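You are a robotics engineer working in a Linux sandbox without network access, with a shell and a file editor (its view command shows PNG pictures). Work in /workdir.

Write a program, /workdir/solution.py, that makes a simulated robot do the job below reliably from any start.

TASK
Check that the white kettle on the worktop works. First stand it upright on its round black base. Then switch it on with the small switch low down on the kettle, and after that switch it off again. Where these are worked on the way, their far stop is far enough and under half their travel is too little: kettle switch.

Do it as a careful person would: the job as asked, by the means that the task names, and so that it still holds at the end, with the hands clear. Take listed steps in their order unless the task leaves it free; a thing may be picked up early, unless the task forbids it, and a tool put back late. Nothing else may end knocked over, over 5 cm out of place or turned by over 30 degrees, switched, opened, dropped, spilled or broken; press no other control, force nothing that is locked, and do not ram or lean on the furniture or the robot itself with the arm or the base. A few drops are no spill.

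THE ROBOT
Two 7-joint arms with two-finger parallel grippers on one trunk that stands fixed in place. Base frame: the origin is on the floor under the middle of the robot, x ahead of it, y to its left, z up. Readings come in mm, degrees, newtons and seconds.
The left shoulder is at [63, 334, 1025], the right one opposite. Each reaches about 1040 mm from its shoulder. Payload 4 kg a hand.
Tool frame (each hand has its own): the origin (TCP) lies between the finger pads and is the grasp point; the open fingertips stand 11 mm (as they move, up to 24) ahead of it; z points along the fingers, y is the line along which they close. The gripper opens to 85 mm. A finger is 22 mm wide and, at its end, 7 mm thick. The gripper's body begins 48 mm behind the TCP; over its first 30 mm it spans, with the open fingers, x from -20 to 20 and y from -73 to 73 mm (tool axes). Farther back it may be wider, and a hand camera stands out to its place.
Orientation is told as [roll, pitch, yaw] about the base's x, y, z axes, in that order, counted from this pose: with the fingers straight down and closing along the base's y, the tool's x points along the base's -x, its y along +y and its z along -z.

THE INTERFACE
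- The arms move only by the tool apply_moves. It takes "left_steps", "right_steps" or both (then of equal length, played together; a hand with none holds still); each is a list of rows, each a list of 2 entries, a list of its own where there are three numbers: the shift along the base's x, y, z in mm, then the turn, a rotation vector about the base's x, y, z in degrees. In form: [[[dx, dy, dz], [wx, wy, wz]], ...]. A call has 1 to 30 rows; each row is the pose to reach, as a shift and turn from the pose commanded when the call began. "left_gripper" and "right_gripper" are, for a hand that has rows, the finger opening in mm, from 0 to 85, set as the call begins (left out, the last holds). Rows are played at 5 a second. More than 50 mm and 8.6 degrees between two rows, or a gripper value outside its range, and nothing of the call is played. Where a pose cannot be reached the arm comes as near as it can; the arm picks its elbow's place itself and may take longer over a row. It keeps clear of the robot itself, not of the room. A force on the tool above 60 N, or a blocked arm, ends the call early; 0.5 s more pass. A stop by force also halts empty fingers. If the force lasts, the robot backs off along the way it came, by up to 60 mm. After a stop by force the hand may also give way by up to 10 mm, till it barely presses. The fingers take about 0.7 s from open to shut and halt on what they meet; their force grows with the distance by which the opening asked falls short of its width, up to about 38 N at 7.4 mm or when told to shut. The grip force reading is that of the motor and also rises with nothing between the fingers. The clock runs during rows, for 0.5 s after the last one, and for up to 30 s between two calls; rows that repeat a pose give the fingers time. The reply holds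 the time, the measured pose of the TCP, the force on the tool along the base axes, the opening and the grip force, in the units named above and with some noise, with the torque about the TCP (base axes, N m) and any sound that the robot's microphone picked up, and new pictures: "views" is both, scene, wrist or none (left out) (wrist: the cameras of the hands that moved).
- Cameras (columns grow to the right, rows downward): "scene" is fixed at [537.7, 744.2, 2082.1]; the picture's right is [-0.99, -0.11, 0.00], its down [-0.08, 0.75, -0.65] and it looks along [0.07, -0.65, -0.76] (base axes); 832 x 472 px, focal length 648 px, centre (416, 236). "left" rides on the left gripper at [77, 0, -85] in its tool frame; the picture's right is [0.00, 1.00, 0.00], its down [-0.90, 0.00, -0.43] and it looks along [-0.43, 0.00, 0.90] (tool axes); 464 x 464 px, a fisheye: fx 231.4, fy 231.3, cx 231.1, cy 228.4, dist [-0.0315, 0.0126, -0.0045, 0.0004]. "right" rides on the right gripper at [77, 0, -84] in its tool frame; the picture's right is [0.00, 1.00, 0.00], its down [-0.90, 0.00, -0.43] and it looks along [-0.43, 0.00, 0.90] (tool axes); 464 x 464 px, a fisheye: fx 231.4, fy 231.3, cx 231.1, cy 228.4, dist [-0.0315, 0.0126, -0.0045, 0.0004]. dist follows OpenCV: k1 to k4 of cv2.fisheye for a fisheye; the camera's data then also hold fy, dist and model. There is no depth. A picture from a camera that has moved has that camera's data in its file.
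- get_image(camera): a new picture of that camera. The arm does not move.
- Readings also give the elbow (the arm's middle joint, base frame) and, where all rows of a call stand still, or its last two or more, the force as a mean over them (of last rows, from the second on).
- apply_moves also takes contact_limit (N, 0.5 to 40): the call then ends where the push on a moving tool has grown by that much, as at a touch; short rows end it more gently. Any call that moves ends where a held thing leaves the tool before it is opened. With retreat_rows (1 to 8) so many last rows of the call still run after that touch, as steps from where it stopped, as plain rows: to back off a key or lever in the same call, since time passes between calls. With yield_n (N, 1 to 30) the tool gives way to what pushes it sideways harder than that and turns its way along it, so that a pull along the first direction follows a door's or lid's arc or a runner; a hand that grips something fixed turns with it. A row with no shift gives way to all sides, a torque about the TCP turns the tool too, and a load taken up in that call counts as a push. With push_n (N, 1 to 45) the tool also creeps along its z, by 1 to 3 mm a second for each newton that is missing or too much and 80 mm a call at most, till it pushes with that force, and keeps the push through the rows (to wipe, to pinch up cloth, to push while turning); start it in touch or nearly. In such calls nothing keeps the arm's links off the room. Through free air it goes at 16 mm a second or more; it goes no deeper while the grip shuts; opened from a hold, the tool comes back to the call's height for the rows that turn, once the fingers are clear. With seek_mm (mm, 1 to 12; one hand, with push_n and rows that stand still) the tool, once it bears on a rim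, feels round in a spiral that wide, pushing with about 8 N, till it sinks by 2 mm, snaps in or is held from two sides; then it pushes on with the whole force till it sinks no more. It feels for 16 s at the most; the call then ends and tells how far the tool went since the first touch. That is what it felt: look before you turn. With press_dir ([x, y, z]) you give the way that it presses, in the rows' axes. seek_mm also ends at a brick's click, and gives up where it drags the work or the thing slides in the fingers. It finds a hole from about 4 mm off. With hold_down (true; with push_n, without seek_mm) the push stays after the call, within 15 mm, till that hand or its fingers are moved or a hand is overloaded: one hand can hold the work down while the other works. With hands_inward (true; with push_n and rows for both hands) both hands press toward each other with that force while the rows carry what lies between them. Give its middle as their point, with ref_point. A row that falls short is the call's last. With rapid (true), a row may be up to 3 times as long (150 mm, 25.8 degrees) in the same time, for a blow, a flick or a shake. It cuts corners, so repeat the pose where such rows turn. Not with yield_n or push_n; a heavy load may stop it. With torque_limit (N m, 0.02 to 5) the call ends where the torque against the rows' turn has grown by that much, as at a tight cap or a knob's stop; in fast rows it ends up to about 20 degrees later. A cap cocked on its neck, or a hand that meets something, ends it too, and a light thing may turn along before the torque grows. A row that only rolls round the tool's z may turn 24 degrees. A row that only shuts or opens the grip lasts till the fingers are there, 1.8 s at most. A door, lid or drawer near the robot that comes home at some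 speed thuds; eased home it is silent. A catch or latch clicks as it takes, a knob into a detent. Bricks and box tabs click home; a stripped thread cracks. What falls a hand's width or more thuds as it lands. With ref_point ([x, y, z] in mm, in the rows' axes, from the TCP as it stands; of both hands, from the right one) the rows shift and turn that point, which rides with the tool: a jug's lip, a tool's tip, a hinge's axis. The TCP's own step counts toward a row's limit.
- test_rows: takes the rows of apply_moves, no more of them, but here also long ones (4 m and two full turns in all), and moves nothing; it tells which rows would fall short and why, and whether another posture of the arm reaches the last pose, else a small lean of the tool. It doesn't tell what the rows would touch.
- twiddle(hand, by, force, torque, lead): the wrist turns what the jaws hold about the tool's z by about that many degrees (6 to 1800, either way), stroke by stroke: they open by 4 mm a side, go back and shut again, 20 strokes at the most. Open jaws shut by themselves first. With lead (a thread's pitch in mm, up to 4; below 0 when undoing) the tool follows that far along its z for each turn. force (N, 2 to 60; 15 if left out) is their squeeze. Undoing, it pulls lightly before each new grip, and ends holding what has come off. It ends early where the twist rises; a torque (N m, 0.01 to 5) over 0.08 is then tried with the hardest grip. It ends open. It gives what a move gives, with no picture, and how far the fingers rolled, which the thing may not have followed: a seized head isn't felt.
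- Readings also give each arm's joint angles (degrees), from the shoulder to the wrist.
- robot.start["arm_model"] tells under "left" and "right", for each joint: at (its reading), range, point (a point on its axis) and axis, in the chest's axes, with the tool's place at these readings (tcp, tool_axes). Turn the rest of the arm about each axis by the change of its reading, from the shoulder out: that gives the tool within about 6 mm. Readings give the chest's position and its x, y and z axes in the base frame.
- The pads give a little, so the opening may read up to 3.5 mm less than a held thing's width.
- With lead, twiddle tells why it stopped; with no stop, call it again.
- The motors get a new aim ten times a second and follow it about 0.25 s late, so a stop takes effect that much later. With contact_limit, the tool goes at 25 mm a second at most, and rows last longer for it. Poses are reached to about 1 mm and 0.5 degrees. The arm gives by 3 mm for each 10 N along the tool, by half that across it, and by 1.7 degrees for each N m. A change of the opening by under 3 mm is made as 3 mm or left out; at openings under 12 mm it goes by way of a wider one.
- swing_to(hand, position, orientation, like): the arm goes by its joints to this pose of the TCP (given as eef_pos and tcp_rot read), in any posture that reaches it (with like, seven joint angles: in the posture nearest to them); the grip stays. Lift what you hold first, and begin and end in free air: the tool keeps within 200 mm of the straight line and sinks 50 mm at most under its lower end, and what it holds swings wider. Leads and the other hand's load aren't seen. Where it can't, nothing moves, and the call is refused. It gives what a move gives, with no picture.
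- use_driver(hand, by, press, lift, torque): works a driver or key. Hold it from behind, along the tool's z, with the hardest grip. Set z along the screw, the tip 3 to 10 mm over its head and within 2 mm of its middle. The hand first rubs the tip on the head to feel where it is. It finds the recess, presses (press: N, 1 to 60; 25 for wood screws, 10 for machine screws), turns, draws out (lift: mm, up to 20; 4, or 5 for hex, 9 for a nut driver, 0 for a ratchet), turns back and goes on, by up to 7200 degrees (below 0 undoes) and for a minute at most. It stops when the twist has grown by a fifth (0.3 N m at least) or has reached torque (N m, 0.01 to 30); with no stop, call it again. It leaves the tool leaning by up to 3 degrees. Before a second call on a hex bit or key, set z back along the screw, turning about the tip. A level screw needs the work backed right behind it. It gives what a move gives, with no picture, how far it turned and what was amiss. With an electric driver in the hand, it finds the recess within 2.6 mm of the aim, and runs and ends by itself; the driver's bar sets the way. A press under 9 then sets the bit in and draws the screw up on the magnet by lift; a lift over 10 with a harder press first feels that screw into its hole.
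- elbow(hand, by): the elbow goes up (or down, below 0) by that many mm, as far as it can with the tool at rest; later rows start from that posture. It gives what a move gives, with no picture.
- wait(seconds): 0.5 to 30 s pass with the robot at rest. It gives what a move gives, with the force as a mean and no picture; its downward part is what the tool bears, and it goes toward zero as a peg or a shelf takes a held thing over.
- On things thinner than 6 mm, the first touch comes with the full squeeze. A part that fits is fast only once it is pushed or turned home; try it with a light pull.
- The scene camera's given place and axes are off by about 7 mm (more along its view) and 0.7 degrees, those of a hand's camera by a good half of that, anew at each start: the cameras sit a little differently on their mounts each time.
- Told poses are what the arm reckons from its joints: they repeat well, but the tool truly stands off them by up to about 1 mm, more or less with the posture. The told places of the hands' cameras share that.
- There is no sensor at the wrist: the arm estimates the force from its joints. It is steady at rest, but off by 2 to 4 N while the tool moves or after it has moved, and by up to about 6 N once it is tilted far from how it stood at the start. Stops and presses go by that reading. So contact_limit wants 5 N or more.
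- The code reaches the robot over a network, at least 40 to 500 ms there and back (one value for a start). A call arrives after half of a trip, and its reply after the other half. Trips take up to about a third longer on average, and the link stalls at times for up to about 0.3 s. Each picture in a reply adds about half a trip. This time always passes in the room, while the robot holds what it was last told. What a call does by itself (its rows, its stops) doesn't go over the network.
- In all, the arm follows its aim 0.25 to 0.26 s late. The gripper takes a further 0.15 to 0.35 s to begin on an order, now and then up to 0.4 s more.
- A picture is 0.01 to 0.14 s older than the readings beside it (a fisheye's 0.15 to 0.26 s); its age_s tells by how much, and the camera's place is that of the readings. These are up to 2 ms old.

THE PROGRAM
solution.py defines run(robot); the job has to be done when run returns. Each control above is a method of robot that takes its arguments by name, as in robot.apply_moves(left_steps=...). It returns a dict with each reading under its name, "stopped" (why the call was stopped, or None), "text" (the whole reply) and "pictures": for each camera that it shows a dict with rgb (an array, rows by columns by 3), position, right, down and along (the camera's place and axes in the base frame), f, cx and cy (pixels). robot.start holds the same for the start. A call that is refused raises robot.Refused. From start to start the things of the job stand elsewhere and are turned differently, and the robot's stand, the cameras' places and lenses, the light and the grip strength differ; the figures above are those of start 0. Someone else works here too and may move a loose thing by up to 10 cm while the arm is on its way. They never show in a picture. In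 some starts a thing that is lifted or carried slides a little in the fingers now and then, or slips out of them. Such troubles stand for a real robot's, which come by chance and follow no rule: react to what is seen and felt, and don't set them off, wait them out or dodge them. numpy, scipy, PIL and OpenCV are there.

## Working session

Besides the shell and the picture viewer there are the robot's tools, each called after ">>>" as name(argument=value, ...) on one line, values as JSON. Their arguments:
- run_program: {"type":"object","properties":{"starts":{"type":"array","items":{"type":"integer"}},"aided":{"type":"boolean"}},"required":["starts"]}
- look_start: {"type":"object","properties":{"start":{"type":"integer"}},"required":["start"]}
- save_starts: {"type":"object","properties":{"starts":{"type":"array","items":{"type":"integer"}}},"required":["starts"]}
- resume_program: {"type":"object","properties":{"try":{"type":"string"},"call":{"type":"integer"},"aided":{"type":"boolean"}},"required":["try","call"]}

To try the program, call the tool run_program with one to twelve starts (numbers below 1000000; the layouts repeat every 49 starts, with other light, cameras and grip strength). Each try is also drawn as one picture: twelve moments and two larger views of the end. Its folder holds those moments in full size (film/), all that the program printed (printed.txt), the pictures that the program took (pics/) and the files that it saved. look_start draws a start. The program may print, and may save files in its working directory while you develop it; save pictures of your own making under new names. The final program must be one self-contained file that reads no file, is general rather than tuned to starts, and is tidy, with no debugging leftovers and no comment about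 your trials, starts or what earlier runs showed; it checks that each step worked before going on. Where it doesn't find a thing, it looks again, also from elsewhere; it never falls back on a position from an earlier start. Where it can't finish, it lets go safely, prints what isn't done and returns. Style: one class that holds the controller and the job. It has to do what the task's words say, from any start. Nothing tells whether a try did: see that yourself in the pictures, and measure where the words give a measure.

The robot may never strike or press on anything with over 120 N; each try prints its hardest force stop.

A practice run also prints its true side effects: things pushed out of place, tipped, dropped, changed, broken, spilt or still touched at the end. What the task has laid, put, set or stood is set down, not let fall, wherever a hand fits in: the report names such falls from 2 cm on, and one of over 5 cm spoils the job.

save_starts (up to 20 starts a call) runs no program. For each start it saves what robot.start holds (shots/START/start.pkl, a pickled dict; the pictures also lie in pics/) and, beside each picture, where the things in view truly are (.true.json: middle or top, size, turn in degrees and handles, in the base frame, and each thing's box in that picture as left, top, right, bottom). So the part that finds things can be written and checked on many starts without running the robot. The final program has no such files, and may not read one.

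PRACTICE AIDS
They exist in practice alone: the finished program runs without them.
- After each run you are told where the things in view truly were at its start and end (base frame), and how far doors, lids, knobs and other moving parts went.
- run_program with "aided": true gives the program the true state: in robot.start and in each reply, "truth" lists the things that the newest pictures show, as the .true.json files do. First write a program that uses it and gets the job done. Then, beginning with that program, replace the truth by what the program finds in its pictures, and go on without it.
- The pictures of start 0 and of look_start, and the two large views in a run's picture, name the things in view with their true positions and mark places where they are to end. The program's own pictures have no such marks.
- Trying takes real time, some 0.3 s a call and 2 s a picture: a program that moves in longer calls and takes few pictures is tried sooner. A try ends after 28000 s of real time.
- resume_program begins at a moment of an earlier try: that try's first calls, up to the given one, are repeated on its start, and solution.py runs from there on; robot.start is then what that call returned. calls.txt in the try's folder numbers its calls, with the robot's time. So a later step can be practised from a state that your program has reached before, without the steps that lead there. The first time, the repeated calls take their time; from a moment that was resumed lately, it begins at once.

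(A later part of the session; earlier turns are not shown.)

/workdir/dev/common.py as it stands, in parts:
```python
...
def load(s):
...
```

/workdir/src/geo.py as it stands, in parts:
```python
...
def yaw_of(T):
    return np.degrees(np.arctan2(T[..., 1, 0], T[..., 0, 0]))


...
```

```bash
cd /workdir && cat src/see.py
```

```text
# ---------------------------------------------------------------- what the things look like

DARK, LIGHT, PLAIN, UNKNOWN = range(4)
CAMERAS = ('scene', 'left', 'right')
MOUNT_SPREAD = np.array([[5, 5, 10, .45, .45, .45, .15]] + [[3, 3, 5, .3, .3, .3, .15]] * 2)
VIEW_SPREAD = np.array([.7, .7, .7, .08, .08, .08])
GRID_STEP = 5.
WORK_AREA = ((50., 1300.), (-950., 1150.))

SHAPE = {'foot': 77.6, 'foot_h': 16.0, 'lid': 59.0, 'lid_z0': 195.1, 'lid_z1': 200.0, 'lid_cut': -41.8, 'dome': 205.6, 'knob': 11.5, 'knob_z': 221.4, 'knob_x': -12.8, 'top_z': 178.7, 'top_r': 121.9, 'low_r': 126.5, 'low_z': 40.4, 'tube': 11.0, 'bend': 25.7, 'bend2': 33.0, 'wide': 11.4, 'p0': 97.0, 'p1': 125.9, 'pw': 12.6, 'pz0': 19.7, 'pz1': 22.9, 'base': 90.1, 'base_top': 90.2, 'base_h': 21.6, 'body': 78.8}


def ring(radius, z, x=0., count=48):
    angle = np.radians(np.arange(count) * 360 / count)
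    return np.stack([x + radius * np.cos(angle), radius * np.sin(angle), np.full(count, z)], -1)


def block(xs, ys, zs):
    return np.array([(x, y, z) for x in xs for y in ys for z in zs], float)


def kettle_pieces(switch=0., S=SHAPE):
    """Convex pieces (tone, corner points) of the kettle."""
    lid = np.concatenate([ring(S['lid'], S['lid_z0']), ring(S['lid'] - 1, S['lid_z1']), ring(30, S['dome'])])
    lid[:, 0] = np.maximum(lid[:, 0], S['lid_cut'])
    hinge = turn('z', SWITCH_BEARING) @ shift(*SWITCH_PIVOT) @ turn('y', switch) @ shift(*-np.array(SWITCH_PIVOT))
    pieces = [(DARK, np.concatenate([ring(S['foot'], 1), ring(S['foot'], S['foot_h'])])),
              (LIGHT, np.concatenate([ring(S['body'], S['foot_h']), ring(61, 195)])),
              (UNKNOWN, np.array([(-80, 0, 197), (-38, 48, 197), (-38, -48, 197), (-55, 0, 185)], float)),
              (DARK, lid),
              (DARK, np.concatenate([ring(S['knob'], S['knob_z'] + dz, S['knob_x'], 16) for dz in (-3, 3)])),
              (UNKNOWN, block((55, 66), (-20, 20), (194, 201))),
              (UNKNOWN, place(turn('z', -110), np.concatenate([block([75], (-13, 13), [35]), block([65], (-13, 13), [150])]))),
              (DARK, place(hinge, block((S['p0'], S['p1']), (-S['pw'], S['pw']), (S['pz0'], S['pz1'])))),
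              (UNKNOWN, place(hinge, block((76, 92), (-5, 5), (19, 25))))]
    bend = np.radians(np.linspace(0, 90, 5))
    spine = np.concatenate([[(66, S['top_z'])],
                            np.stack([S['top_r'] - S['bend'] * (1 - np.sin(bend)), S['top_z'] - S['bend'] * (1 - np.cos(bend))], -1),
                            np.stack([S['low_r'] - S['bend2'] * (1 - np.cos(bend)), S['low_z'] + S['bend2'] * (1 - np.sin(bend))], -1),
                            [(78, S['low_z'])]])
    heading = np.degrees(np.unwrap(np.arctan2(*np.gradient(spine, axis=0).T)))
    heading = np.array([90, 90, 112.5, 135, 157.5, 178, 180, 202.5, 225, 247.5, 270, 270])
    hoops = place(shift(spine[:, 0], 0, spine[:, 1]) @ turn('y', heading), ring(1, 0, count=20) * [S['tube'], S['wide'], 1])
    return pieces + [(DARK, np.concatenate(pair)) for pair in zip(hoops, hoops[1:])]


def pieces_of(name, switch, S=SHAPE):
    if name == 'kettle':
        return kettle_pieces(switch, S)
    if name == 'base':
        return [(DARK, np.concatenate([ring(S['base'], 1), ring(S['base_top'], S['base_h'])]))]
    if name == 'mug':
        return [(UNKNOWN, np.concatenate([ring(46, 0, count=12), ring(46, 98, count=12)]))]
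    return [(PLAIN, block((-135, 135), (-85, 85), (0, 190)))]


def marks(points, weight, kind):
    """Marks (x, y, z, weight, kind). The kind is a tint, or the bearing from an edge's dark side to its light side."""
    kinds = np.broadcast_to(kind, len(points))
    return [(*point, weight / len(points), kind) for point, kind in zip(points, kinds)]


def rim_marks(radius, z, weight):
    return marks(ring(radius, z, count=24), weight, np.arange(24) * 15.)


def bar_marks(xs, y, half_width, z, weight, bearing=0.):
    """Both long edges of a dark bar."""
    sides = [(side, block(np.linspace(*xs, 5), [y + side * half_width], [z])) for side in (1, -1)]
    return [mark for side, points in sides for mark in marks(place(turn('z', bearing), points), weight / 2, bearing + 90. * side)]


def template(name):
    """The yaws to try, the marks that do not turn with the thing and those that do."""
    if name == 'kettle':
        return (np.arange(0, 360, 7.5), rim_marks(59, 198, .5) + marks(ring(48, 198, count=8), .15, 'dark')
                + marks(ring(76, 198, count=8), -.15, 'dark'),
                bar_marks((76, 116), 0, 11, 178, .3) + bar_marks((102, 122), 0, 13, 22, .1, SWITCH_BEARING))
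    if name == 'base':
        return [0], (rim_marks(92, 11, .5) + marks(ring(72, 16, count=16), .5, 'dark')
                     + marks(ring(112, 11, count=16), -.4, 'dark')), []
    if name == 'mug':
        walls = [mark for z in (10, 35, 60) for mark in marks(ring(30, z, count=8), .33, 'green')]
        return (np.arange(0, 360, 15), walls + marks(ring(58, 35, count=12), -.5, 'green'),
                marks(block((58, 64, 70), [0], [60]), .2, 'green') + marks(block((58, 70), (-18, 18), [60]), -.4, 'green'))
    slots = [mark for y in (-28, 28) for mark in bar_marks((-65, 65), y, 16, 190, .3)]
    ends = [mark for side in (1, -1) for mark in marks(block([84 * side], (-35, -21, 21, 35), [190]), .1, 90. - 90 * side)]
    return np.arange(-90, 90, 5), [], (slots + ends + marks(block((-60, 0, 60), (-28, 28), [190]), .2, 'dark')
                                      + marks(block((-60, 0, 60), (-70, 70), [190]), -.2, 'dark'))


# ---------------------------------------------------------------- pictures

def pixels(view, p):
    """Where points of the camera's frame appear in the picture."""
    lens = view['lens']
    if lens.get('model') != 'fisheye':
        return p[..., :2] / np.maximum(p[..., 2:], 1) * lens['f'] + (lens['cx'], lens['cy'])
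    off = np.linalg.norm(p[..., :2], axis=-1, keepdims=True) + 1e-9
    angle = np.minimum(np.arctan2(off, p[..., 2:]), 1.6)
    angle = angle * np.polyval(list(lens['dist'])[::-1] + [1], angle ** 2)
    return p[..., :2] / off * angle * (lens['f'], lens['fy']) + (lens['cx'], lens['cy'])


def sample(image, spots, outside=0, smooth=True):
    flat = spots.reshape(len(spots), -1, 2).astype(np.float32)
    values = cv2.remap(image, flat, None, cv2.INTER_LINEAR if smooth else cv2.INTER_NEAREST,
                       borderMode=cv2.BORDER_CONSTANT, borderValue=outside)
    return values.reshape(spots.shape[:-1])


def nudged(T, change):
    return T @ shift(*change[:3]) @ spin(change[3:6])


def make_view(camera, picture, mount, robot_balls):
    """A picture with its camera's pose, its tints and a mask of where the robot hides nothing."""
    told = np.eye(4)
    told[:3] = np.array([picture[key] for key in ('right', 'down', 'along', 'position')]).T
    told[:3, :3] = Rotation.from_matrix(told[:3, :3]).as_matrix()
    rgb = picture['rgb'].astype(np.float32)
    view = {'camera': camera, 'lens': picture, 'told': told, 'pose': nudged(told, mount),
            'gray': cv2.GaussianBlur(rgb.mean(2), (0, 0), 0.6)}
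    free = np.ones(rgb.shape[:2], np.uint8)
    if picture.get('model') == 'fisheye':
        free = cv2.circle(0 * free, (int(picture['cx']), int(picture['cy'])), int(1.04 * picture['f']), 1, -1)
        free[int(picture['cy'] + 0.54 * picture['fy']):] = 0
    for centre, radius in zip(local(view['pose'], robot_balls[:, :3]), robot_balls[:, 3] + 3):
        distance = np.linalg.norm(centre)
        if centre[2] > 0 and distance > radius + 15:
            across = unit(np.cross(centre, (0.1, 1, 0)))
            rim = ring(radius * distance / np.sqrt(distance ** 2 - radius ** 2), 0, count=12)
            rim = centre + rim[:, :1] * across + rim[:, 1:2] * np.cross(unit(centre), across)
            cv2.fillPoly(free, [np.clip(pixels(view, rim), -3000, 3000).round().astype(np.int32)], 0)
    view['free'] = free = cv2.morphologyEx(free, cv2.MORPH_OPEN, np.ones((13, 13)))
    view['level'] = level = np.percentile(view['gray'][free > 0], 60) if free.any() else 255.
    soft = cv2.GaussianBlur(rgb, (0, 0), 1.)
    green = (soft[..., 1] - np.maximum(soft[..., 0], soft[..., 2])) / (soft[..., 1] + 20)
    view['green'] = np.clip((green - 0.08) / 0.1, 0, 1)
    view['dark'] = np.clip((0.7 - view['gray'] / level) / 0.3, 0, 1) * (1 - view['green'])
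    return view


def outline(view, corners):
    """Points along the outline of a convex piece, in order, some pixels apart."""
    p = local(view['pose'], corners)
    axis = unit(p.mean(0))
    if axis[2] < 0.25 or (p @ axis).min() < 15:
        return None
    across = unit(np.cross((0, 1, 0), axis))
    flat = p @ np.stack([across, np.cross(axis, across)], -1) / (p @ axis)[:, None]
    order = cv2.convexHull((flat * 1000).astype(np.float32), returnPoints=False).ravel()
    order = np.append(order, order[0])
    run = np.append(0, np.cumsum(np.linalg.norm(np.diff(pixels(view, p[order]), axis=0), axis=1)))
    spots = np.linspace(0, run[-1], int(np.clip(run[-1] / 1.5, 8, 400)), endpoint=False)
    return np.stack([np.interp(spots, run, corners[order, k]) for k in range(3)], -1)


def paint(view, things, switch=0., S=SHAPE):
    """Draws the things' pieces from far to near. Gives the picture of piece numbers and the pieces."""
    pieces = [(name, tone, place(pose, corners), i) for name, pose in things.items()
              for i, (tone, corners) in enumerate(pieces_of(name, switch, S))]
    pieces.sort(key=lambda piece: -np.linalg.norm(piece[2].mean(0) - view['pose'][:3, 3]))
    numbers = np.zeros(view['gray'].shape, np.uint8)
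    drawn = [(None, PLAIN, None, 0)]
    for name, tone, corners, i in pieces:
        edge = outline(view, corners)
        if edge is not None:
            polygon = np.clip(pixels(view, local(view['pose'], edge)), -3000, 3000)
            cv2.fillPoly(numbers, [(polygon * 8).round().astype(np.int32)], len(drawn), shift=3)
            drawn.append((name, tone, edge, i))
    return numbers, drawn


def model_edges(view, things, switch, S=SHAPE):
    """Where dark should meet light: the thing, the point and the way to the light side in the picture."""
    numbers, drawn = paint(view, things, switch, S)
    tones = np.where(view['free'], np.array([piece[1] for piece in drawn], np.uint8)[numbers], np.uint8(UNKNOWN))
    names, points, normals, ids = [], [np.zeros((0, 3))], [np.zeros((0, 2))], []
    for number, (name, tone, edge, i) in enumerate(drawn):
        if tone not in (DARK, LIGHT):
            continue
        spots = pixels(view, local(view['pose'], edge))
        along = unit(np.roll(spots, -1, 0) - np.roll(spots, 1, 0))
        outward = along[:, ::-1] * (1, -1)
        probes = spots[:, None] + np.array([-3.5, -1.5, 2, 4])[:, None] * outward[:, None]
        seen = sample(tones, probes, UNKNOWN, False)
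        beyond = (seen[:, 2:] == DARK) if tone == LIGHT else (seen[:, 2:] == LIGHT) | (seen[:, 2:] == PLAIN)
        good = (sample(numbers, probes, 0, False)[:, 1] == number) & (seen[:, :2] == tone).all(1) & beyond.all(1)
        good &= (np.arange(len(good)) % 2 == 0) & ((along * np.roll(along, 1, 0)).sum(1) > 0.9)
        names += [name] * good.sum(); ids += [i] * good.sum()
        points.append(edge[good])
        normals.append(outward[good] * (1 if tone == DARK else -1))
    view['ids'] = np.array(ids, int)
    return np.array(names, str), np.concatenate(points), np.concatenate(normals)


def find_edges(view, spots, normals, reach):
    """How far along each normal a step from dark to light lies, and how clear it is."""
    steps = np.arange(-reach - 3, reach + 3.1, 0.5)
    sideways = normals[:, None, None, ::-1] * (1, -1) * np.array([-1., 0, 1])[:, None]
    profile = sample(view['gray'], spots[:, None, None] + steps[:, None, None] * normals[:, None, None] + sideways).mean(2)
    slope = (profile[:, 8:-4] - profile[:, 4:-8])
    inner, outer = profile[:, 1:-11], profile[:, 11:-1]
    clear = np.clip((outer - inner) / (outer + 0.1 * view['level']), 0, 1)
    steps = steps[6:-6]
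    peak = np.zeros(slope.shape, bool)
    peak[:, 1:-1] = (slope[:, 1:-1] >= slope[:, :-2]) & (slope[:, 1:-1] > slope[:, 2:]) & (slope[:, 1:-1] > 0.04 * view['level'])
    merit = peak * clear * np.sqrt(np.maximum(slope, 0)) * np.exp(-0.5 * (steps / reach) ** 2)
    best, rows = np.clip(merit.argmax(1), 1, len(steps) - 2), np.arange(len(spots))
    before, at, after = (slope[rows, best + k] for k in (-1, 0, 1))
    fine = np.clip(0.25 * (after - before) / np.maximum(2 * at - before - after, 1e-3), -0.25, 0.25)
    return steps[best] + fine, np.clip((clear[rows, best] - 0.15) / 0.2, 0, 1) * peak[rows, best]


def plane_maps(view, free, xs, ys, z):
    """What a view shows on a level plane: its tints, its edges by bearing, and where it sees at all."""
    spots = pixels(view, local(view['pose'], np.stack(np.broadcast_arrays(xs[:, None], ys, WORKTOP + z), -1)))
    seen = sample(free, spots, 0, False).astype(np.float32)
    along_x, along_y = np.gradient(cv2.GaussianBlur(np.log(sample(view['gray'], spots) + 0.05 * view['level']), (0, 0), 0.7))
    steep = np.hypot(along_x, along_y) + 1e-6
    return {'seen': seen, 'dark': seen * sample(view['dark'], spots), 'green': seen * sample(view['green'], spots),
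            'edge': seen * np.clip((steep - 0.03) / 0.1, 0, 1), 'x': along_x / steep, 'y': along_y / steep}


def search(views, name, known, slack, area=WORK_AREA, count=1):
    """The likeliest poses of a thing on the worktop, each with its score from 0 to 1."""
    yaws, fixed, turning = template(name)
    xs, ys = (np.arange(low, high, GRID_STEP) for low, high in area)
    border = 30

    def response(planes, chosen, yaw, seen=False):
        score = np.zeros((len(xs) - 2 * border, len(ys) - 2 * border), np.float32)
        cos, sin = np.cos(np.radians(yaw)), np.sin(np.radians(yaw))
        for x, y, z, weight, kind in chosen:
            maps = planes[z]
            kind = 'seen' if seen else kind if isinstance(kind, str) else round((kind + yaw) / 15) % 24
            if kind not in maps:
                facing = maps['x'] * np.float32(np.cos(kind * np.pi / 12)) + maps['y'] * np.float32(np.sin(kind * np.pi / 12))
                maps[kind] = maps['edge'] * np.clip(facing * 4 - 3, 0, 1)
            i, j = border + round((x * cos - y * sin) / GRID_STEP), border + round((x * sin + y * cos) / GRID_STEP)
            score += float(max(weight, 0) if seen else weight) * maps[kind][i:i + score.shape[0], j:j + score.shape[1]]
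        return score

    total, coverage = 0., 0.
    for view in views:
        free = view['free'] * (paint(view, known)[0] == 0)
        planes = {z: plane_maps(view, free, xs, ys, z) for z in {mark[2] for mark in fixed + turning}}
        still = response(planes, fixed, 0)
        near = np.ones((2 * round(slack[view['camera']] / GRID_STEP) + 1,) * 2)
        scores = (still + response(planes, turning, yaw) for yaw in yaws)
        total = total + np.array([0.8 * cv2.dilate(score, near) + 0.2 * score for score in scores])
        coverage = coverage + response(planes, fixed + turning, 0, seen=True)
    total = total / (coverage + 1.5)
    found = []
    for _ in range(count):
        k, i, j = np.unravel_index(total.argmax(), total.shape)
        found.append((standing(xs[i + border], ys[j + border], yaws[k]), float(total[k, i, j])))
        total[:, max(i - 10, 0):i + 11, max(j - 10, 0):j + 11] = -1
    return found


OWN_EDGES = np.array([[(-11, 42.5, -18), (-11, 42.6, 7)], [(-8, 42.5, 11), (8, 42.6, 11)],
                      [(19.5, 23.6, -55.4), (19.5, 32, -46)], [(14, 7.5, -50.5), (14, 11.5, -50.5)]], float)


def own_edges(view):
    """Points on the outline of the open hand in its own camera, and the way to the light side."""
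    points, normals = [np.zeros((0, 3))], [np.zeros((0, 2))]
    for side in (1, -1) if 'open hand' in view else ():
        for ends in OWN_EDGES * (1, side, 1):
            points.append(place(view['open hand'], np.linspace(*ends, 6)))
            along = unit(np.gradient(pixels(view, local(view['pose'], points[-1])), axis=0))
            normals.append(along[:, ::-1] * (side, -side))
    return np.concatenate(points), np.concatenate(normals)


def edge_errors(view, things, switch, reach, bloom, S=SHAPE):
    """How far the edges in a picture lie from the model's, and how that changes with the poses."""
    names, points, normals = model_edges(view, things, switch, S)
    own_points, own_normals = own_edges(view)
    names = np.append(names, ['hand'] * len(own_points))
    points, normals = np.concatenate([points, own_points]), np.concatenate([normals, own_normals])
    if not len(points):
        return None
    p = local(view['pose'], points)
    spots = pixels(view, p)
    error, clear = find_edges(view, spots, normals, reach)
    slope = np.stack([((pixels(view, p + 0.1 * step) - spots) * normals).sum(1) * 10 for step in np.eye(3)], -1)
    return {'names': names, 'error': error - bloom, 'clear': clear, 'points': points,
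            'spread': np.hypot(0.6, 0.6 * np.linalg.norm(slope, axis=1)),
            'by camera': -np.column_stack([slope, np.radians(np.cross(p, slope))]),
            'by point': slope @ view['pose'][:3, :3].T}


def refine(views, things, calibration, freedom, switch=0., reaches=(9, 6, 4, 3), S=SHAPE):
    """Fits the poses of the things named in freedom, and the cameras' mounts, to the edges in the views.

    freedom gives the spread of each thing's height and tilt. Returns the things, the calibration and,
    for each thing, the share of its edges that were found and how many were looked for.
    """
    things, first = dict(things), dict(things)
    mounts, trust = calibration['mounts'].copy(), calibration['trust']
    slips = np.zeros((len(views), 6))
    slot = {name: 21 + slips.size + 6 * i for i, name in enumerate(freedom)}
    size = 21 + slips.size + 6 * len(slot)
    prior = np.zeros((size, size))
    prior[:21, :21] = trust
    spreads = [VIEW_SPREAD] * len(views) + [(30, 30, rise, tilt, tilt, 0.1 if name == 'base' else 15)
                                            for name, (rise, tilt) in freedom.items()]
    prior[21:, 21:] = np.diag(np.concatenate(spreads) ** -2.)
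    for reach in reaches:
        rows, found = [np.zeros((0, size))], []
        for i, view in enumerate(views):
            camera = CAMERAS.index(view['camera'])
            view['pose'] = nudged(view['told'], mounts[camera, :6] + slips[i])
            edges = view['edges'] = edge_errors(view, things, switch, reach, mounts[camera, 6], S)
            if edges is None:
                continue
            J = np.zeros((len(edges['error']), size))
            J[:, 7 * camera:7 * camera + 6], J[:, 7 * camera + 6] = edges['by camera'], 1
            on_hand = edges['names'] == 'hand'
            J[~on_hand, 21 + 6 * i:27 + 6 * i] = edges['by camera'][~on_hand]
            for name, at in slot.items():
                mine = edges['names'] == name
                lever, slope = edges['points'][mine] - things[name][:3, 3], edges['by point'][mine]
                J[mine, at:at + 6] = np.column_stack([slope, np.radians(np.cross(lever, slope))])
            rows.append(J)
            found.append(edges)
        if not found:
            return things, calibration, {name: (0., 0) for name in slot}
        J = np.concatenate(rows)
        names, error, clear, spread = (np.concatenate([edges[key] for edges in found]) for key in ('names', 'error', 'clear', 'spread'))
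        drift = np.concatenate([(mounts - calibration['mounts']).ravel(), slips.ravel()] +
                               [np.concatenate(offset(first[name], things[name])) for name in slot])
        step = np.zeros(size)
        for scale in np.geomspace(reach / 2, max(reach / 6, 0.7), 8):
            weight = 0.5 * clear / spread ** 2 / (1 + ((error - J @ step) / (spread * scale * 1.5)) ** 2) ** 2
            information = prior + J.T @ (weight[:, None] * J)
            step = np.linalg.solve(information, J.T @ (weight * error) - prior @ drift)
        mounts += step[:21].reshape(3, 7)
        slips += step[21:21 + slips.size].reshape(-1, 6)
        for name, at in slot.items():
            moved = spin(step[at + 3:at + 6]) @ things[name]
            moved[:3, 3] = things[name][:3, 3] + step[at:at + 3]
            things[name] = moved
    matched = clear * (abs(error - J @ step) < 1.5 * spread)
    quality = {name: (matched[names == name].sum() / max((names == name).sum(), 1), (names == name).sum()) for name in slot}
    learnt = np.linalg.inv(np.linalg.inv(information)[:21, :21])
    trust = 0.85 * learnt + 0.15 * np.diag(MOUNT_SPREAD.ravel() ** -2.)
    return things, {'mounts': mounts, 'trust': trust}, quality


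def fresh_calibration():
    return {'mounts': np.zeros((3, 7)), 'trust': np.diag(MOUNT_SPREAD.ravel() ** -2.)}
```

```bash
cd /workdir && cat src/plan.py && cat dev/vt.py dev/truth.py dev/common.py dev/feas.py dev/exp7.py
```

```text
# ---------------------------------------------------------------- planning

OPEN = 50.
HIGH = WORKTOP + 380.
CARRY_HEIGHT = 38.
CARRY_GRASP = shift(84.5, 0, 179) @ aim(180, 0)
MARGINS = ((12., 20.), (6., 10.), (2., 4.))
OPEN_HAND = hand_balls(OPEN)


def turning_grasps():
    """Pinches on the handle's top bar from all sides that the kettle leaves free, the firmest first."""
    r, dip, lean, roll = np.array([(r, dip, lean, roll) for r in (88, 96, 104) for dip in range(0, 131, 10)
                                   for lean in range(-90, 91, 15) for roll in (0, 180)]).T
    grasps = shift(r, 0, 179) @ turn('x', lean) @ aim(180, dip) @ turn('z', roll)
    room = np.min([clearance({'kettle': shift()}, grasps @ shift(z=-back), OPEN_HAND) for back in (0, 15, 30, 45)], 0)
    shut = hand_balls(2 * HANDLE_RADIUS)
    room = np.minimum(room, (can_distance(place(grasps, shut[:, :3]), 0, 79, 203, 0.092) - shut[:, 3]).min(-1) + 2)
    order = np.argsort(abs(lean) / 15 - np.minimum(room, 10))
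    return grasps[order[room[order] > 3]]


TURNING_GRASPS = turning_grasps()


def switch_frame(angle):
    """The switch's frame in the kettle's: on its pivot, with x along the paddle."""
    return turn('z', SWITCH_BEARING) @ shift(*SWITCH_PIVOT) @ turn('y', angle)


def switch_grasp(angle, dip):
    """A pinch on the sides of the paddle when it stands at that angle."""
    return switch_frame(angle) @ shift(44, 0, 0) @ aim(180, dip) @ shift(z=-10)


def way_up(hand, T):
    """Poses from T up to a safe height, with the whole arm tipping about its shoulder."""
    arm = T[:3, 3] - SHOULDER[hand]
    rise = np.arcsin(np.clip(np.array([arm[2], HIGH - SHOULDER[hand][2]]) / np.linalg.norm(arm), -1, 1))
    angle = max(np.degrees(rise[1] - rise[0]), 1)
    steps = np.linspace(0, angle, int(np.radians(angle) * np.linalg.norm(arm) / 30) + 2)[:, None]
    return shift(*SHOULDER[hand]) @ spin(steps * unit(np.cross(arm, UP))) @ shift(*-SHOULDER[hand]) @ T


def way_out(hand, grasp, back=45.):
    """Poses from a grasp back along the fingers and then up."""
    clear = grasp @ shift(z=-back)
    return np.concatenate([route([grasp, clear], 15), way_up(hand, clear)[1:]])


def posture_for(hand, path, things):
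    """The joint angles to begin a path with, and the room in degrees that they leave along it."""
    joints, elbows, wrists = solve_arm(hand, path[None], POSTURES[:, :1, None], POSTURES[:, 1:])
    room = joint_room(joints).min(1)
    room[abs(np.diff(joints[..., 4:], axis=1)).max((1, 2), initial=0) > 45] = -50
    if room.max() > 0:
        links = distance(without(things, 'base'), link_points(hand, elbows, wrists)[..., 2:, :]).min((1, 2))
        room = np.minimum(room, links - LINK_RADIUS - 10)
    best = np.argmax(np.minimum(room, 30) - 0.15 * abs(POSTURES[:, 0]) - 0.01 * abs(joints[:, 0, 6]))
    return joints[best, 0], room[best]


def hand_is_clear(path, things, margin):
    """Whether the open hand keeps off everything but the kettle, which it may come close to."""
    near = {name: things[name] for name in ('worktop', 'base')}
    return (clearance(without(things, 'kettle', *near), path, OPEN_HAND).min() > margin[1]
            and clearance(near, path, OPEN_HAND).min() > 4)


def way_is_clear(way, things, margin):
    """Whether a way out of a grasp is free."""
    return hand_is_clear(way, things, margin) and clearance({'kettle': things['kettle']}, way[2:], OPEN_HAND).min() > 3


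def kettle_is_clear(path, things, margin):
    """For each pose of a path, whether the kettle has come that far freely. It may leave a tight place."""
    clear = np.ones(len(path), bool)
    for name, pose in without(things, 'kettle', 'worktop').items():
        room = clearance({name: pose}, path, KETTLE_BALLS)
        clear &= room > min(2 if name in ('base', 'wall') else margin, room[0] - 2)
    return np.cumprod(clear).astype(bool)


def plan_switch(things, margin):
    """The hand, and its dip, with the most room to work the switch."""
    best = None
    for hand in HANDS:
        for dip in (46, 40, 53):
            stroke = things['kettle'] @ switch_grasp(np.linspace(0, SWITCH_TRAVEL + 4, 4), dip)
            way = way_out(hand, stroke[0])
            path = np.concatenate([way[::-1], stroke[1:]])
            joints, room = posture_for(hand, path, things)
            merit = min(room, 35) + min(clearance(without(things, 'kettle', 'base', 'worktop'), path, OPEN_HAND).min(), 60) / 3
            merit -= abs(dip - 46)
            if room > margin[0] and (not best or merit > best['merit']) and hand_is_clear(path, things, margin):
                if way_is_clear(way, things, margin):
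                    best = {'hand': hand, 'dip': dip, 'path': path, 'joints': joints, 'merit': merit}
    return best


def seat_of(base, yaw):
    """The kettle's pose on the base."""
    return base @ shift(z=SEAT) @ turn('z', yaw - yaw_of(base))


def good_seats(things, margin):
    """For each hand, the poses on the base where it can leave the kettle with its switch in reach, the best first."""
    seats = {hand: [] for hand in HANDS}
    for yaw in range(0, 360, 10):
        seat = seat_of(things['base'], yaw)
        there = {**things, 'kettle': seat}
        ways = {hand: way_out(hand, seat @ CARRY_GRASP) for hand in HANDS}
        rooms = {hand: posture_for(hand, ways[hand], there)[1] for hand in HANDS}
        if max(rooms.values()) < margin[0]:
            continue
        if clearance(without(things, 'kettle', 'base', 'worktop', 'wall'), seat, KETTLE_BALLS) < margin[1]:
            continue
        switch = plan_switch(there, margin)
        for hand in HANDS:
            if switch and rooms[hand] > margin[0] and way_is_clear(ways[hand], there, margin):
                seats[hand].append((min(rooms[hand], 30) + switch['merit'], seat))
    return {hand: [seat for _, seat in sorted(found, key=lambda item: -item[0])] for hand, found in seats.items()}


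def carry_routes(start, seat, inward):
    """Level routes of the kettle to above a seat. None leads outward, toward the worktop's edge."""
    begin = standing(*start[:2, 3], yaw_of(start), CARRY_HEIGHT)
    end = standing(*seat[:2, 3], yaw_of(seat), CARRY_HEIGHT)
    yield route([begin, end])
    moved, turned = offset(begin, end)
    for aside in (0, 50, -50, 100, -100, 160, -160):
        for share, turned_share in ((0.5, 0.5), (0.6, 0), (0.4, 1), (0.2, 0), (0.8, 1), (0.9, 0), (0.1, 1)):
            detour = share * moved + aside * unit(np.cross(UP, moved))
            if detour @ inward > min(0, moved @ inward):
                yield route([begin, shift(*detour) @ begin @ spin(turned_share * turned), end])


def plan_carry(hand, things, seats, margin, held=False):
    """A way for that hand to take the kettle by the handle and carry it to one of the seats."""
    kettle = things['kettle']
    way = way_out(hand, kettle @ CARRY_GRASP)[::-1]
    if held:
        way = way[-1:]
    elif posture_for(hand, way, things)[1] < margin[0] or not way_is_clear(way[::-1], things, margin):
        return None
    around = without(things, 'kettle')
    for seat in seats[:6]:
        for poses in carry_routes(kettle, seat, things['wall'][:3, 0]):
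            path = np.concatenate([way, poses @ CARRY_GRASP, way_out(hand, seat @ CARRY_GRASP)])
            if kettle_is_clear(poses, without(things, 'base'), margin[1]).all():
                joints, room = posture_for(hand, path, around)
                if room > margin[0] and hand_is_clear(poses @ CARRY_GRASP, things, margin):
                    return {'hand': hand, 'grasp': CARRY_GRASP, 'path': path, 'joints': joints, 'route': poses,
                            'merit': min(room, 30) - 0.3 * len(poses)}
    return None


def plan_stroke(things, angle, margin):
    """A pinch with which one hand can turn the kettle about its own axis by that angle."""
    poses = things['kettle'] @ turn('z', np.linspace(0, angle, int(abs(angle) / 6) + 2))
    strokes = poses @ TURNING_GRASPS[:, None]
    rooms = {hand: joint_room(solve_arm(hand, strokes[None], POSTURES[:, :1, None, None], POSTURES[:, 1:, None])[0]).min(2).max(0)
             for hand in HANDS}
    for i, grasp in enumerate(TURNING_GRASPS):
        for hand in HANDS:
            if rooms[hand][i] < margin[0] or not hand_is_clear(strokes[i], things, margin):
                continue
            way_in, way_off = way_out(hand, strokes[i, 0]), way_out(hand, strokes[i, -1])
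            path = np.concatenate([way_in[::-1], strokes[i, 1:], way_off[1:]])
            joints, room = posture_for(hand, path, without(things, 'kettle'))
            if room > margin[0] and way_is_clear(way_in, things, margin):
                if way_is_clear(way_off, {**things, 'kettle': poses[-1]}, margin):
                    return {'hand': hand, 'grasp': grasp, 'path': path, 'joints': joints, 'turn': angle}
    return None


def plan_turn(things, seats, margin):
    """A turn of the kettle where it stands, to a yaw from which it can be carried, or toward one."""
    goals = []
    for way in (10, -10):
        poses = things['kettle'] @ turn('z', way * np.arange(28))
        for step in range(1, kettle_is_clear(poses, things, margin[1] / 2).sum()):
            if any(plan_carry(hand, {**things, 'kettle': poses[step]}, seats[hand], margin) for hand in HANDS):
                further = step + 1 < len(poses) and kettle_is_clear(poses[:step + 2], things, margin[1] / 2).all()
                goals.append((way * step, way * further))
                break
    goals.sort(key=lambda goal: abs(goal[0]))
    angles = [angle + spare for angle, spare in goals] + [angle for angle, spare in goals if spare]
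    angles += [angle * share for share in (0.6, 0.35) for angle, _ in goals if abs(angle) > 40]
    return next(filter(None, (plan_stroke(things, angle, margin) for angle in angles)), None)


def plan_next(things):
    """The next thing to do to bring the kettle to its base: a carry, or else a turn."""
    for margin in MARGINS:
        seats = good_seats(things, margin)
        carries = [plan for plan in (plan_carry(hand, things, seats[hand], margin) for hand in HANDS) if plan]
        plan = max(carries, key=lambda plan: plan['merit']) if carries else plan_turn(things, seats, margin)
        if plan:
            plan['margin'] = margin
            return plan
    return None


def room_of(things):
    """The things with the fixed surroundings. The toaster stands square to the wall, some way in front of it."""
    facing = turn('z', yaw_of(things['toaster']) if 'toaster' in things else 0.)
    behind = {'toaster': 215, 'base': 95, 'kettle': 140}
    depths = [things[name][:3, 3] @ facing[:3, 0] + behind[name] for name in behind if name in things]
    return {**things, 'wall': facing @ shift(max(depths, default=900.)), 'worktop': standing(0, 0), 'mast': shift(20)}
import sys,time,pickle,json; sys.path.insert(0,'/workdir/dev')
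from common import load,mont
warn=__import__('warnings'); warn.filterwarnings('ignore')
for f in ('src/geo.py','src/see.py','dev/truth.py'): exec(compile(open('/workdir/'+f).read(),f,'exec'))
def toolpose(s,h):
    T=np.eye(4); T[:3,3]=s[h+'_eef_pos']; T[:3,:3]=Rotation.from_euler('xyz',s[h+'_tcp_rot'],degrees=True).as_matrix()@TOOL_DOWN; return T
def body(s):
    B=[]
    for h in HANDS:
        T=toolpose(s,h); b=hand_balls(s[h+'_finger_gap']); B.append(np.column_stack([place(T,b[:,:3]),b[:,3]]))
        w=T[:3,3]-WRIST_TO_TCP*T[:3,2]; e=np.array(s[h+'_elbow'])
        P=np.concatenate([np.linspace(w,e,8),np.linspace(e,SHOULDER[h],9),np.linspace(SHOULDER[h],SHOULDER[h]-[0,0,280],6)])
        B.append(np.column_stack([P,np.full(len(P),55)]))
    return np.concatenate(B)
def draw(v,things,switch=0,scale=2,S=SHAPE):
    im=v['lens']['rgb'][...,::-1].copy(); im[v['free']==0]=(im[v['free']==0]*0.7+[60,0,0]).astype(np.uint8)
    im=cv2.resize(im,None,fx=scale,fy=scale,interpolation=cv2.INTER_CUBIC)
    n,P,N=model_edges(v,things,switch,S); U=pixels(v,local(v['pose'],P))
    for u,nn in zip(U,N):
        a=(u+.5)*scale-.5; cv2.circle(im,tuple((a*8).round().astype(int)),6,(0,0,255),-1,cv2.LINE_AA,3)
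    return im
def mkviews(items,cal):
    V=[]
    for c,p,r in items:
        v=make_view(c,p,cal['mounts'][CAMERAS.index(c)],body(r))
        if c!='scene' and r[c+'_finger_gap']>84: v['open hand']=toolpose(r,c)
        V.append(v)
    return V
def err(A,B):
    d,w=offset(B,A); return np.r_[d,w].round(1)
def truth_world(T):
    W={}
    if 'kettle' in T:
        k=T['kettle']; a=np.radians(k['yaw'])
        W['kettle']=standing(k['centre'][0]-31*np.cos(a),k['centre'][1]-31*np.sin(a),k['yaw'],k['centre'][2]-1008)
    if 'kettle base' in T: W['base']=standing(*T['kettle base']['top'][:2])
    elif 'base body' in T: W['base']=standing(*T['base body']['centre'][:2])
    if 'mug' in T:
        k=T['mug']; a=np.radians(k['yaw'])
        W['mug']=standing(k['centre'][0]-19*np.cos(a),k['centre'][1]-19*np.sin(a),k['yaw'])
    if 'toaster' in T: W['toaster']=standing(*T['toaster']['centre'][:2],T['toaster']['yaw']+90)
    elif 'toaster browning dial' in T:
        d=T['toaster browning dial']; yaw=np.degrees(np.arctan2(d['axis'][1],d['axis'][0]))
        W['toaster']=standing(*d['centre'][:2],yaw)@shift(141,30,0)
    elif 'toaster lever' in T:
        d=T['toaster lever']; h=np.array(d['handles'][0]);c=np.array(d['centre']); yaw=np.degrees(np.arctan2(*(c-h)[1::-1]))
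        W['toaster']=standing(*c[:2],yaw)@shift(31,0,0)
    return W
import json,pickle,numpy as np,os,cv2,sys
sys.path.insert(0,'/workdir/dev')
from mont import mont
def load(s):
    d=pickle.load(open(f'/workdir/shots/{s}/start.pkl','rb'))
    T={}
    for c in ('left','right','scene'):
        for t in json.load(open(f'/workdir/shots/{s}/pics/000_{c}.true.json'))['things']:
            n=t['name']
            if n=='kettle base' and 'top' not in t: n='base body'
            T[n]=t
    return d,T
def proj(c,P):
    P=np.asarray(P,float)-np.array(c['position'])
    x=P@np.array(c['right']);y=P@np.array(c['down']);z=P@np.array(c['along'])
    if c.get('model')=='fisheye':
        r=np.hypot(x,y)+1e-9;t=np.arctan2(r,z);k=c['dist']
        td=t*(1+k[0]*t**2+k[1]*t**4+k[2]*t**6+k[3]*t**8)
        return np.stack([c['cx']+c['f']*td*x/r,c['cy']+c['fy']*td*y/r],-1)
    return np.stack([c['cx']+c['f']*x/z,c['cy']+c['f']*y/z],-1)
def crop(c,P,half_mm,size=240):
    uv=proj(c,P); d=np.linalg.norm(np.array(P)-c['position']); h=half_mm*c['f']/d
    s=size/(2*h)
    M=np.array([[s,0,size/2-s*uv[0]],[0,s,size/2-s*uv[1]]])
    return cv2.warpAffine(c['rgb'][...,::-1].copy(),M,(size,size),flags=cv2.INTER_CUBIC)
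def hd(a): a=np.radians(a); return np.array([np.cos(a),np.sin(a),0])
Z=np.array([0,0,1.])
def kpose(T):
    k=T['kettle']; return np.array(k['centre'])-31*hd(k['yaw'])-98*Z,k['yaw']
def rect(c,O,u,v,ur,vr,s=3,grid=20,gam=0.7):
    U,V=np.meshgrid(np.arange(ur[0]*s,ur[1]*s)/s,np.arange(vr[1]*s,vr[0]*s,-1)/s)
    uv=proj(c,O+U[...,None]*u+V[...,None]*v).astype(np.float32)
    im=cv2.remap(c['rgb'][...,::-1].copy(),uv[...,0],uv[...,1],cv2.INTER_CUBIC)
    im=(255*(im/255.)**gam).astype(np.uint8)
    if grid:
        o=im.copy()
        for x in range(-400,400,grid):
            if ur[0]<=x<ur[1]:
                X=int((x-ur[0])*s); cv2.line(o,(X,0),(X,im.shape[0]),(0,0,255),1); cv2.putText(im,str(x),(X,im.shape[0]-4),0,0.35,(0,255,255),1)
            if vr[0]<x<=vr[1]:
                Y=int((vr[1]-x)*s); cv2.line(o,(0,Y),(im.shape[1],Y),(0,0,255),1); cv2.putText(im,str(x),(0,Y),0,0.35,(0,255,255),1)
        im=cv2.addWeighted(im,0.7,o,0.3,0)
    return im
exec(open('/workdir/dev/vt.py').read()); exec(compile(open('/workdir/src/plan.py').read(),'plan.py','exec'))
Ws=pickle.load(open('/workdir/dev/worlds.pkl','rb'))
def sim(s,W):
    W=dict(W); out=[]; t=time.time(); K=W['kettle']
    for i in range(5):
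        p=plan_next(room_of(W))
        if p is None: out.append('FAIL'); break
        if 'turn' in p:
            g=p['grasp']; out.append(f"turn {p['hand'][0]} {p['turn']:.0f} m{p['margin'][0]:.0f} lean{np.degrees(np.arcsin(abs(g[2,1]))):.0f}"); W['kettle']=W['kettle']@turn('z',p['turn'])
        else:
            W['kettle']=seat_of(W['base'],yaw_of(p['route'][-1])); sw=plan_switch(room_of(W),p['margin'])
            out.append(f"carry {p['hand'][0]} to {yaw_of(W['kettle'])%360:.0f} n{len(p['route'])} m{p['margin'][0]:.0f} sw {sw and (sw['hand'][0],sw['dip'],int(sw['merit']))}"); break
    print(s,K[:2,3].round(),yaw_of(K).round(),out,round(time.time()-t,1),flush=True)
if __name__=='__main__':
    for s in [int(a) for a in sys.argv[1:]] or range(49): sim(s,Ws[s])
import pickle
warnings.filterwarnings('ignore')
def rise(hand,T,height=1290.):
    arm=T[:3,3]-SHOULDER[hand]
    angle=np.degrees(np.arcsin(min(1,(height-SHOULDER[hand][2])/np.linalg.norm(arm)))-np.arcsin(arm[2]/np.linalg.norm(arm)))
    a=np.linspace(0,max(angle,1),max(2,int(angle/2.2)+2))[:,None]*unit(np.cross(arm,UP))
    return shift(*SHOULDER[hand])@spin(a)@shift(*-SHOULDER[hand])@T
def way_in(hand,G,back=45):
    P=G@shift(z=-back)
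    return np.concatenate([rise(hand,P)[::-1],line(P,G,12)])
def posture(hand,path):
    q=solve_arm(hand,path[None],POSTURES[:,0,None,None],POSTURES[:,1,None])[0]
    room=joint_room(q).min(1); room[abs(np.diff(q[...,4:],axis=1)).max((1,2))>45]=-50
    i=np.argmax(np.minimum(room,30)-abs(POSTURES[:,0])*0.1)
    return room[i],q[i,0]
class E:
    def __init__(s,r): s.r=r; s.s=r.start; s.T={}; s.shots=[]; s.upd(r.start)
    def upd(s,o):
        s.s={**s.s,**o}
        for l in o['text'].split('\n'):
            if 'heard' in l: print('  >>',l)
        for x in o.get('truth') or []:
            n=x['name']
            if n=='kettle base' and 'top' not in x: n='base body'
            s.T[n]=x
        return o
    def tool(s,h):
        T=np.eye(4); T[:3,3]=s.s[h+'_eef_pos']; T[:3,:3]=Rotation.from_euler('xyz',s.s[h+'_tcp_rot'],degrees=True).as_matrix()@TOOL_DOWN; return T
    def follow(s,h,path,gap=None,**kw):
        for i in range(0,len(path),30):
            A=s.tool(h); a={h+'_steps':[[list(map(float,v)) for v in offset(A,B)] for B in path[i:i+30]]}
            if gap is not None: a[h+'_gripper']=gap
            o=s.upd(s.r.apply_moves(**a,**kw))
            if o['stopped']: print('STOP',o['stopped']); return False
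        return True
    def grip(s,h,gap): return s.follow(h,[s.tool(h)]*4,gap)
    def swing(s,h,T,q):
        s.upd(s.r.swing_to(hand=h,position=list(map(float,T[:3,3])),orientation=list(map(float,Rotation.from_matrix(T[:3,:3]@TOOL_DOWN).as_euler('xyz',degrees=True))),like=list(map(float,q))))
    def pic(s,c):
        o=s.upd(s.r.get_image(camera=c)); s.shots.append((c,o['pictures'][c],dict(s.T),{k:v for k,v in s.s.items() if k not in('pictures','truth')}))
    def rep(s,h,tag,want=None):
        s.pic('scene'); K=truth_world(s.T)['kettle']; o=s.s
        print(tag,'K',K[:3,3].round(),yaw_of(K).round(),'tilt',s.T['kettle']['tilt'],'' if want is None else ('want',want[:2,3].round(),yaw_of(want).round()),'F',o[h+'_wrist_force'],'M',o[h+'_moment'],'gap',o[h+'_finger_gap'],'q',np.round(o[h+'_joint angles']))
        return K

def grasps():
    N=np.array([(r,al,be,roll) for r in (86,96,106) for al in range(0,131,10) for be in range(-90,91,15) for roll in (0,180)])
    G=shift(N[:,0],0,180)@turn('x',N[:,2])@aim(180,N[:,1])@turn('z',N[:,3])
    K={'kettle':np.eye(4)}
    ok=(clearance(K,G,hand_balls(50))>3)&(clearance(K,G@shift(z=-20),hand_balls(50))>3)
    b=hand_balls(24); p=place(G,b[:,:3]); ok&=(can_distance(p,0,78,206,0.09)-b[:,3]).min(-1)>1
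    return G[ok],N[ok]
def pushers(sg):
    N=np.array([(r,z,sg*b,d,roll) for r,z in((100,180),(122,130)) for b in range(-30,211,15) for d in range(5,90,15) for roll in (0,90,180,270)])
    P=shift(N[:,0],-sg*np.arange(34,9,-2.)[:,None],N[:,1])@aim(N[:,2],N[:,3])@turn('z',N[:,4])@shift(z=-14)
    b=hand_balls(0); tip=b[:,2]>0; K={'kettle':np.eye(4)}
    c=clearance(K,P,b[tip]); i=np.argmax(c<0,0); P=P[i,np.arange(len(N))]
    ok=(i>0)&(clearance(K,P,b[b[:,2]<-15])>5)&(clearance(K,shift(y=-sg*10)@P@shift(z=-25),b)>5)
    return P[ok],N[ok]
def about(K,a,c=0): return K@shift(c)@turn('z',np.linspace(0,a,int(abs(a)/4)+1))@shift(-c)
def choose(h,fam,Ks,gap,W,side=0,pref=lambda n:0):
    best=(-1e9,)
    for G,n in zip(*fam):
        if min(np.linalg.norm((k@G@shift(z=-309.5))[:3,3]-SHOULDER[h])<730 for k in Ks[[0,-1]])==0: continue
        win=way_in(h,Ks[0]@shift(y=-side*10)@G,35); P=np.concatenate([win,Ks@G]); room=posture(h,P)[0]
        if room<5 or clearance(W,P,hand_balls(gap)).min()<8 or clearance({'kettle':Ks[0]},win,hand_balls(gap)).min()<2: continue
        sc=min(room,20)+pref(n)
        if sc>best[0]: best=(sc,G,n,room)
    print(h,best[2:]); return best[1] if len(best)>1 else None
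def run(robot):
    e=E(robot); W=truth_world(e.T); K=W.pop('kettle'); y=round(float(yaw_of(K)))
    if y==4: W['toaster']=standing(907,-220)
    def stroke(h,fam,Ks,gap,side=0,pref=lambda n:0):
        G=choose(h,fam,Ks,gap,W,side,pref)
        if G is None: return Ks[0]
        path=Ks@G; G0=Ks[0]@shift(y=-side*10)@G
        win=way_in(h,G0,35); room,q=posture(h,np.concatenate([win,path]))
        e.swing(h,win[0],q); e.pic(h); e.follow(h,win[1:],gap); e.pic(h); e.rep(h,'at')
        if gap: e.grip(h,0); e.rep(h,'grip')
        for i in range(0,len(path)-1,6):
            e.follow(h,path[i+1:i+7]); K=e.rep(h,'go',Ks[min(i+6,len(Ks)-1)])
        if gap: e.grip(h,gap)
        e.follow(h,way_in(h,shift(*(-side*10*Ks[-1][:3,1]))@e.tool(h),35)[::-1][1:]); e.pic(h)
        K=e.rep(h,'off')
        P=shift(420,300*(1 if h=='left' else -1),1300)@aim(0,40); e.swing(h,P,posture(h,np.array([P,P]))[1])
        return K
    if y==-11:
        Ks=about(K,-48); Ks=np.concatenate([Ks,line(Ks[-1],Ks[-1]@shift(y=-48),8)]);Ks=np.concatenate([Ks,line(Ks[-1],Ks[-1]@shift(x=-48),8)]);Ks=np.concatenate([Ks,line(Ks[-1],Ks[-1]@shift(x=48),8)])
        K=stroke('right',grasps(),Ks,50,0,lambda n:-abs(n[2])/5)
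        K=stroke('right',pushers(-1),about(K,-72,-35),0,-1,lambda n:n[1]/5)
    if y==44:
        K=stroke('left',grasps(),about(K,72),50,0,lambda n:abs(n[2])/5)
    if y==4:
        K=stroke('right',pushers(1),about(K,48,-35),0,1)
        K=stroke('left',pushers(1),about(K,48,-35),0,1)
    pickle.dump(e.shots,open('shots.pkl','wb'))
```

View /workdir/start0/pics/000_scene.png

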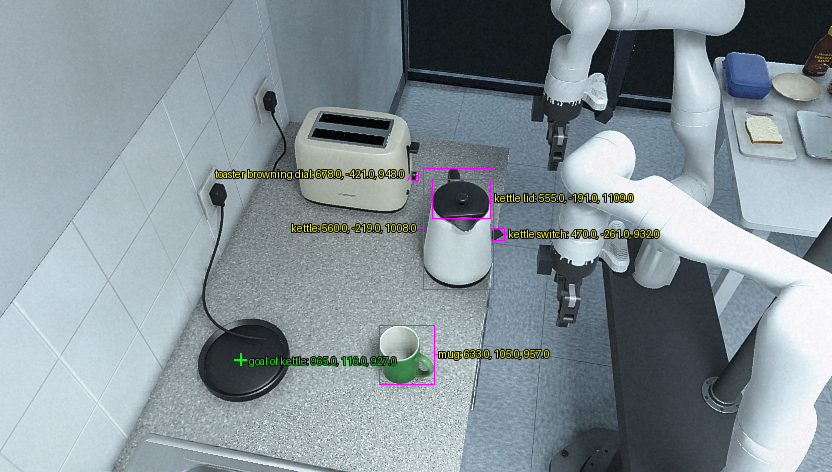

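```bash
cd /workdir && cat dev/mont.py; ls runs | tail -40; ls out | head -50; cat runs/011_start42/calls.txt | head -20; python3 - <<'E'
exec(open('/workdir/dev/vt.py').read())
Ws=pickle.load(open('/workdir/dev/worlds.pkl','rb'))
for s in range(49):
    W=Ws[s]; print(s,' '.join(f"{n[0]}({W[n][0,3]:.0f},{W[n][1,3]:.0f},{yaw_of(W[n]):.0f})" for n in W))
E
```

```text
import sys,cv2,numpy as np
def mont(files,cols,scale,out,labels=None):
    ims=[]
    for i,f in enumerate(files):
        im=cv2.imread(f) if isinstance(f,str) else f
        im=cv2.resize(im,None,fx=scale,fy=scale,interpolation=cv2.INTER_AREA if scale<1 else cv2.INTER_CUBIC)
        cv2.putText(im,str(labels[i]) if labels else str(i),(5,20),0,0.7,(0,255,255),2)
        ims.append(im)
    h=max(i.shape[0] for i in ims);w=max(i.shape[1] for i in ims)
    rows=(len(ims)+cols-1)//cols
    M=np.zeros((rows*h,cols*w,3),np.uint8)
    for i,im in enumerate(ims): M[i//cols*h:i//cols*h+im.shape[0],i%cols*w:i%cols*w+im.shape[1]]=im
    cv2.imwrite(out,M)
if __name__=='__main__':
    for k in range(3):
        ss=list(range(1+k*16,min(17+k*16,50)))
        mont([f'shots/{s}/pics/000_scene.png' for s in ss],4,0.6,f'out/m{k}.png',ss)
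004_start9
005_start9
006_start34
007_start36
008_start36
009_start42
009_start44
010_start14
010_start19
010_start2
010_start21
010_start25
010_start27
010_start30
010_start37
010_start41
010_start43
010_start5
010_start7
011_start2
011_start42
a.png
b.png
bases.png
kettles.png
m0.png
m1.png
m2.png
1 10.8 s swing_to
2 11.0 s get_image
3 13.9 s apply_moves
4 14.0 s get_image
5 14.2 s get_image
6 16.5 s apply_moves
7 16.7 s get_image
8 18.7 s apply_moves
9 18.9 s get_image
10 20.8 s apply_moves
11 20.9 s get_image
12 22.8 s apply_moves
13 23.0 s get_image
14 24.9 s apply_moves
15 25.0 s get_image
16 26.9 s apply_moves
17 27.1 s get_image
18 28.4 s apply_moves
19 28.5 s get_image
20 31.7 s apply_moves
0 k(554,-189,-79) b(965,116,0) m(650,97,155) t(821,-404,-5)
1 k(597,-69,2) b(881,202,0) m(591,215,164) t(838,-253,4)
2 k(760,2,44) b(788,312,0) m(606,253,165) t(860,-205,5)
3 k(507,-201,-79) b(948,93,0) m(607,86,154) t(771,-417,-6)
4 k(778,-25,171) b(877,229,0) m(611,248,162) t(842,-229,2)
5 k(636,-24,-80) b(956,131,0) m(616,202,164) t(865,-265,5)
6 k(640,-86,-101) b(876,-105,0) m(698,146,154) t(855,-355,-5)
7 k(530,-246,-75) b(904,51,0) m(613,135,158) t(807,-357,-2)
8 k(615,-49,-96) b(856,-42,0) m(634,191,164) t(875,-280,5)
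9 k(653,-34,177) b(894,185,0) m(660,248,164) t(905,-220,5)
10 k(600,7,138) b(890,54,0) m(574,271,164) t(820,-197,4)
11 k(506,-240,68) b(962,124,0) m(591,98,158) t(785,-390,0)
12 k(658,-54,-89) b(921,44,0) m(602,148,157) t(790,-345,-5)
13 k(578,26,-66) b(889,53,0) m(594,224,165) t(854,-237,5)
14 k(486,333,51) b(658,789,0) m(338,582,-154) t(840,405,45)
15 k(598,6,162) b(905,189,0) m(601,206,158) t(798,-286,-2)
16 k(638,28,-55) b(851,163,0) m(619,231,163) t(870,-270,0)
17 k(722,-109,88) b(978,-95,0) m(655,104,156) t(832,-395,-5)
18 k(643,51,-159) b(936,244,0) m(632,215,161) t(855,-260,-5)
19 k(760,79,144) b(804,244,0) m(569,296,167) t(845,-155,5)
20 k(553,-126,14) b(876,52,0) m(613,218,164) t(860,-250,5)
21 k(699,-140,2) b(898,51,0) m(674,144,156) t(858,-352,-4)
22 k(706,-16,172) b(928,211,0) m(641,247,166) t(905,-210,5)
23 k(617,-114,109) b(990,-76,0) m(697,131,153) t(855,-375,-5)
24 k(751,-68,171) b(887,201,0) m(634,205,163) t(870,-265,0)
25 k(645,-109,2) b(961,72,0) m(626,172,161) t(848,-310,1)
26 k(717,15,-101) b(837,249,0) m(648,195,158) t(845,-300,-5)
27 k(563,-142,82) b(898,173,0) m(635,184,155) t(805,-320,-5)
28 k(702,25,-94) b(925,196,0) m(623,248,163) t(860,-224,3)
29 k(625,-72,-114) b(948,151,0) m(667,220,160) t(880,-265,0)
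30 k(800,-6,4) b(928,336,0) m(676,248,163) t(915,-225,5)
31 k(530,32,29) b(895,372,0) m(589,239,161) t(816,-240,1)
32 k(651,-24,148) b(960,-5,0) m(668,193,160) t(885,-290,0)
33 k(616,3,98) b(946,17,0) m(652,227,166) t(870,-270,0)
34 k(619,-35,-142) b(1004,-44,0) m(672,163,154) t(834,-340,-6)
35 k(556,-103,13) b(918,132,0) m(636,188,162) t(872,-285,2)
36 k(672,-122,157) b(941,-114,0) m(683,141,158) t(881,-349,-2)
37 k(762,36,-34) b(868,198,0) m(633,251,167) t(895,-210,5)
38 k(569,-33,-81) b(959,237,0) m(625,240,165) t(880,-225,5)
39 k(520,32,-55) b(944,191,0) m(587,216,161) t(811,-263,1)
40 k(517,-172,-11) b(827,-19,0) m(617,145,157) t(808,-349,-3)
41 k(595,-89,-4) b(849,194,0) m(606,201,162) t(835,-276,2)
42 k(542,-33,-11) b(957,167,0) m(604,206,165) t(865,-255,5)
43 k(599,476,29) b(853,227,0) t(586,148,-41) m(735,650,120)
44 k(567,-4,6) b(847,238,0) m(611,292,166) t(875,-165,5)
45 k(598,-83,168) b(834,-26,0) m(617,81,153) t(870,-270,0)
46 k(561,-122,5) b(864,23,0) m(633,95,162) t(862,-382,2)
47 k(613,68,-79) b(793,311,0) m(629,263,163) t(870,-205,5)
48 k(677,-120,152) b(982,140,0) m(629,117,154) t(793,-386,-6)
```

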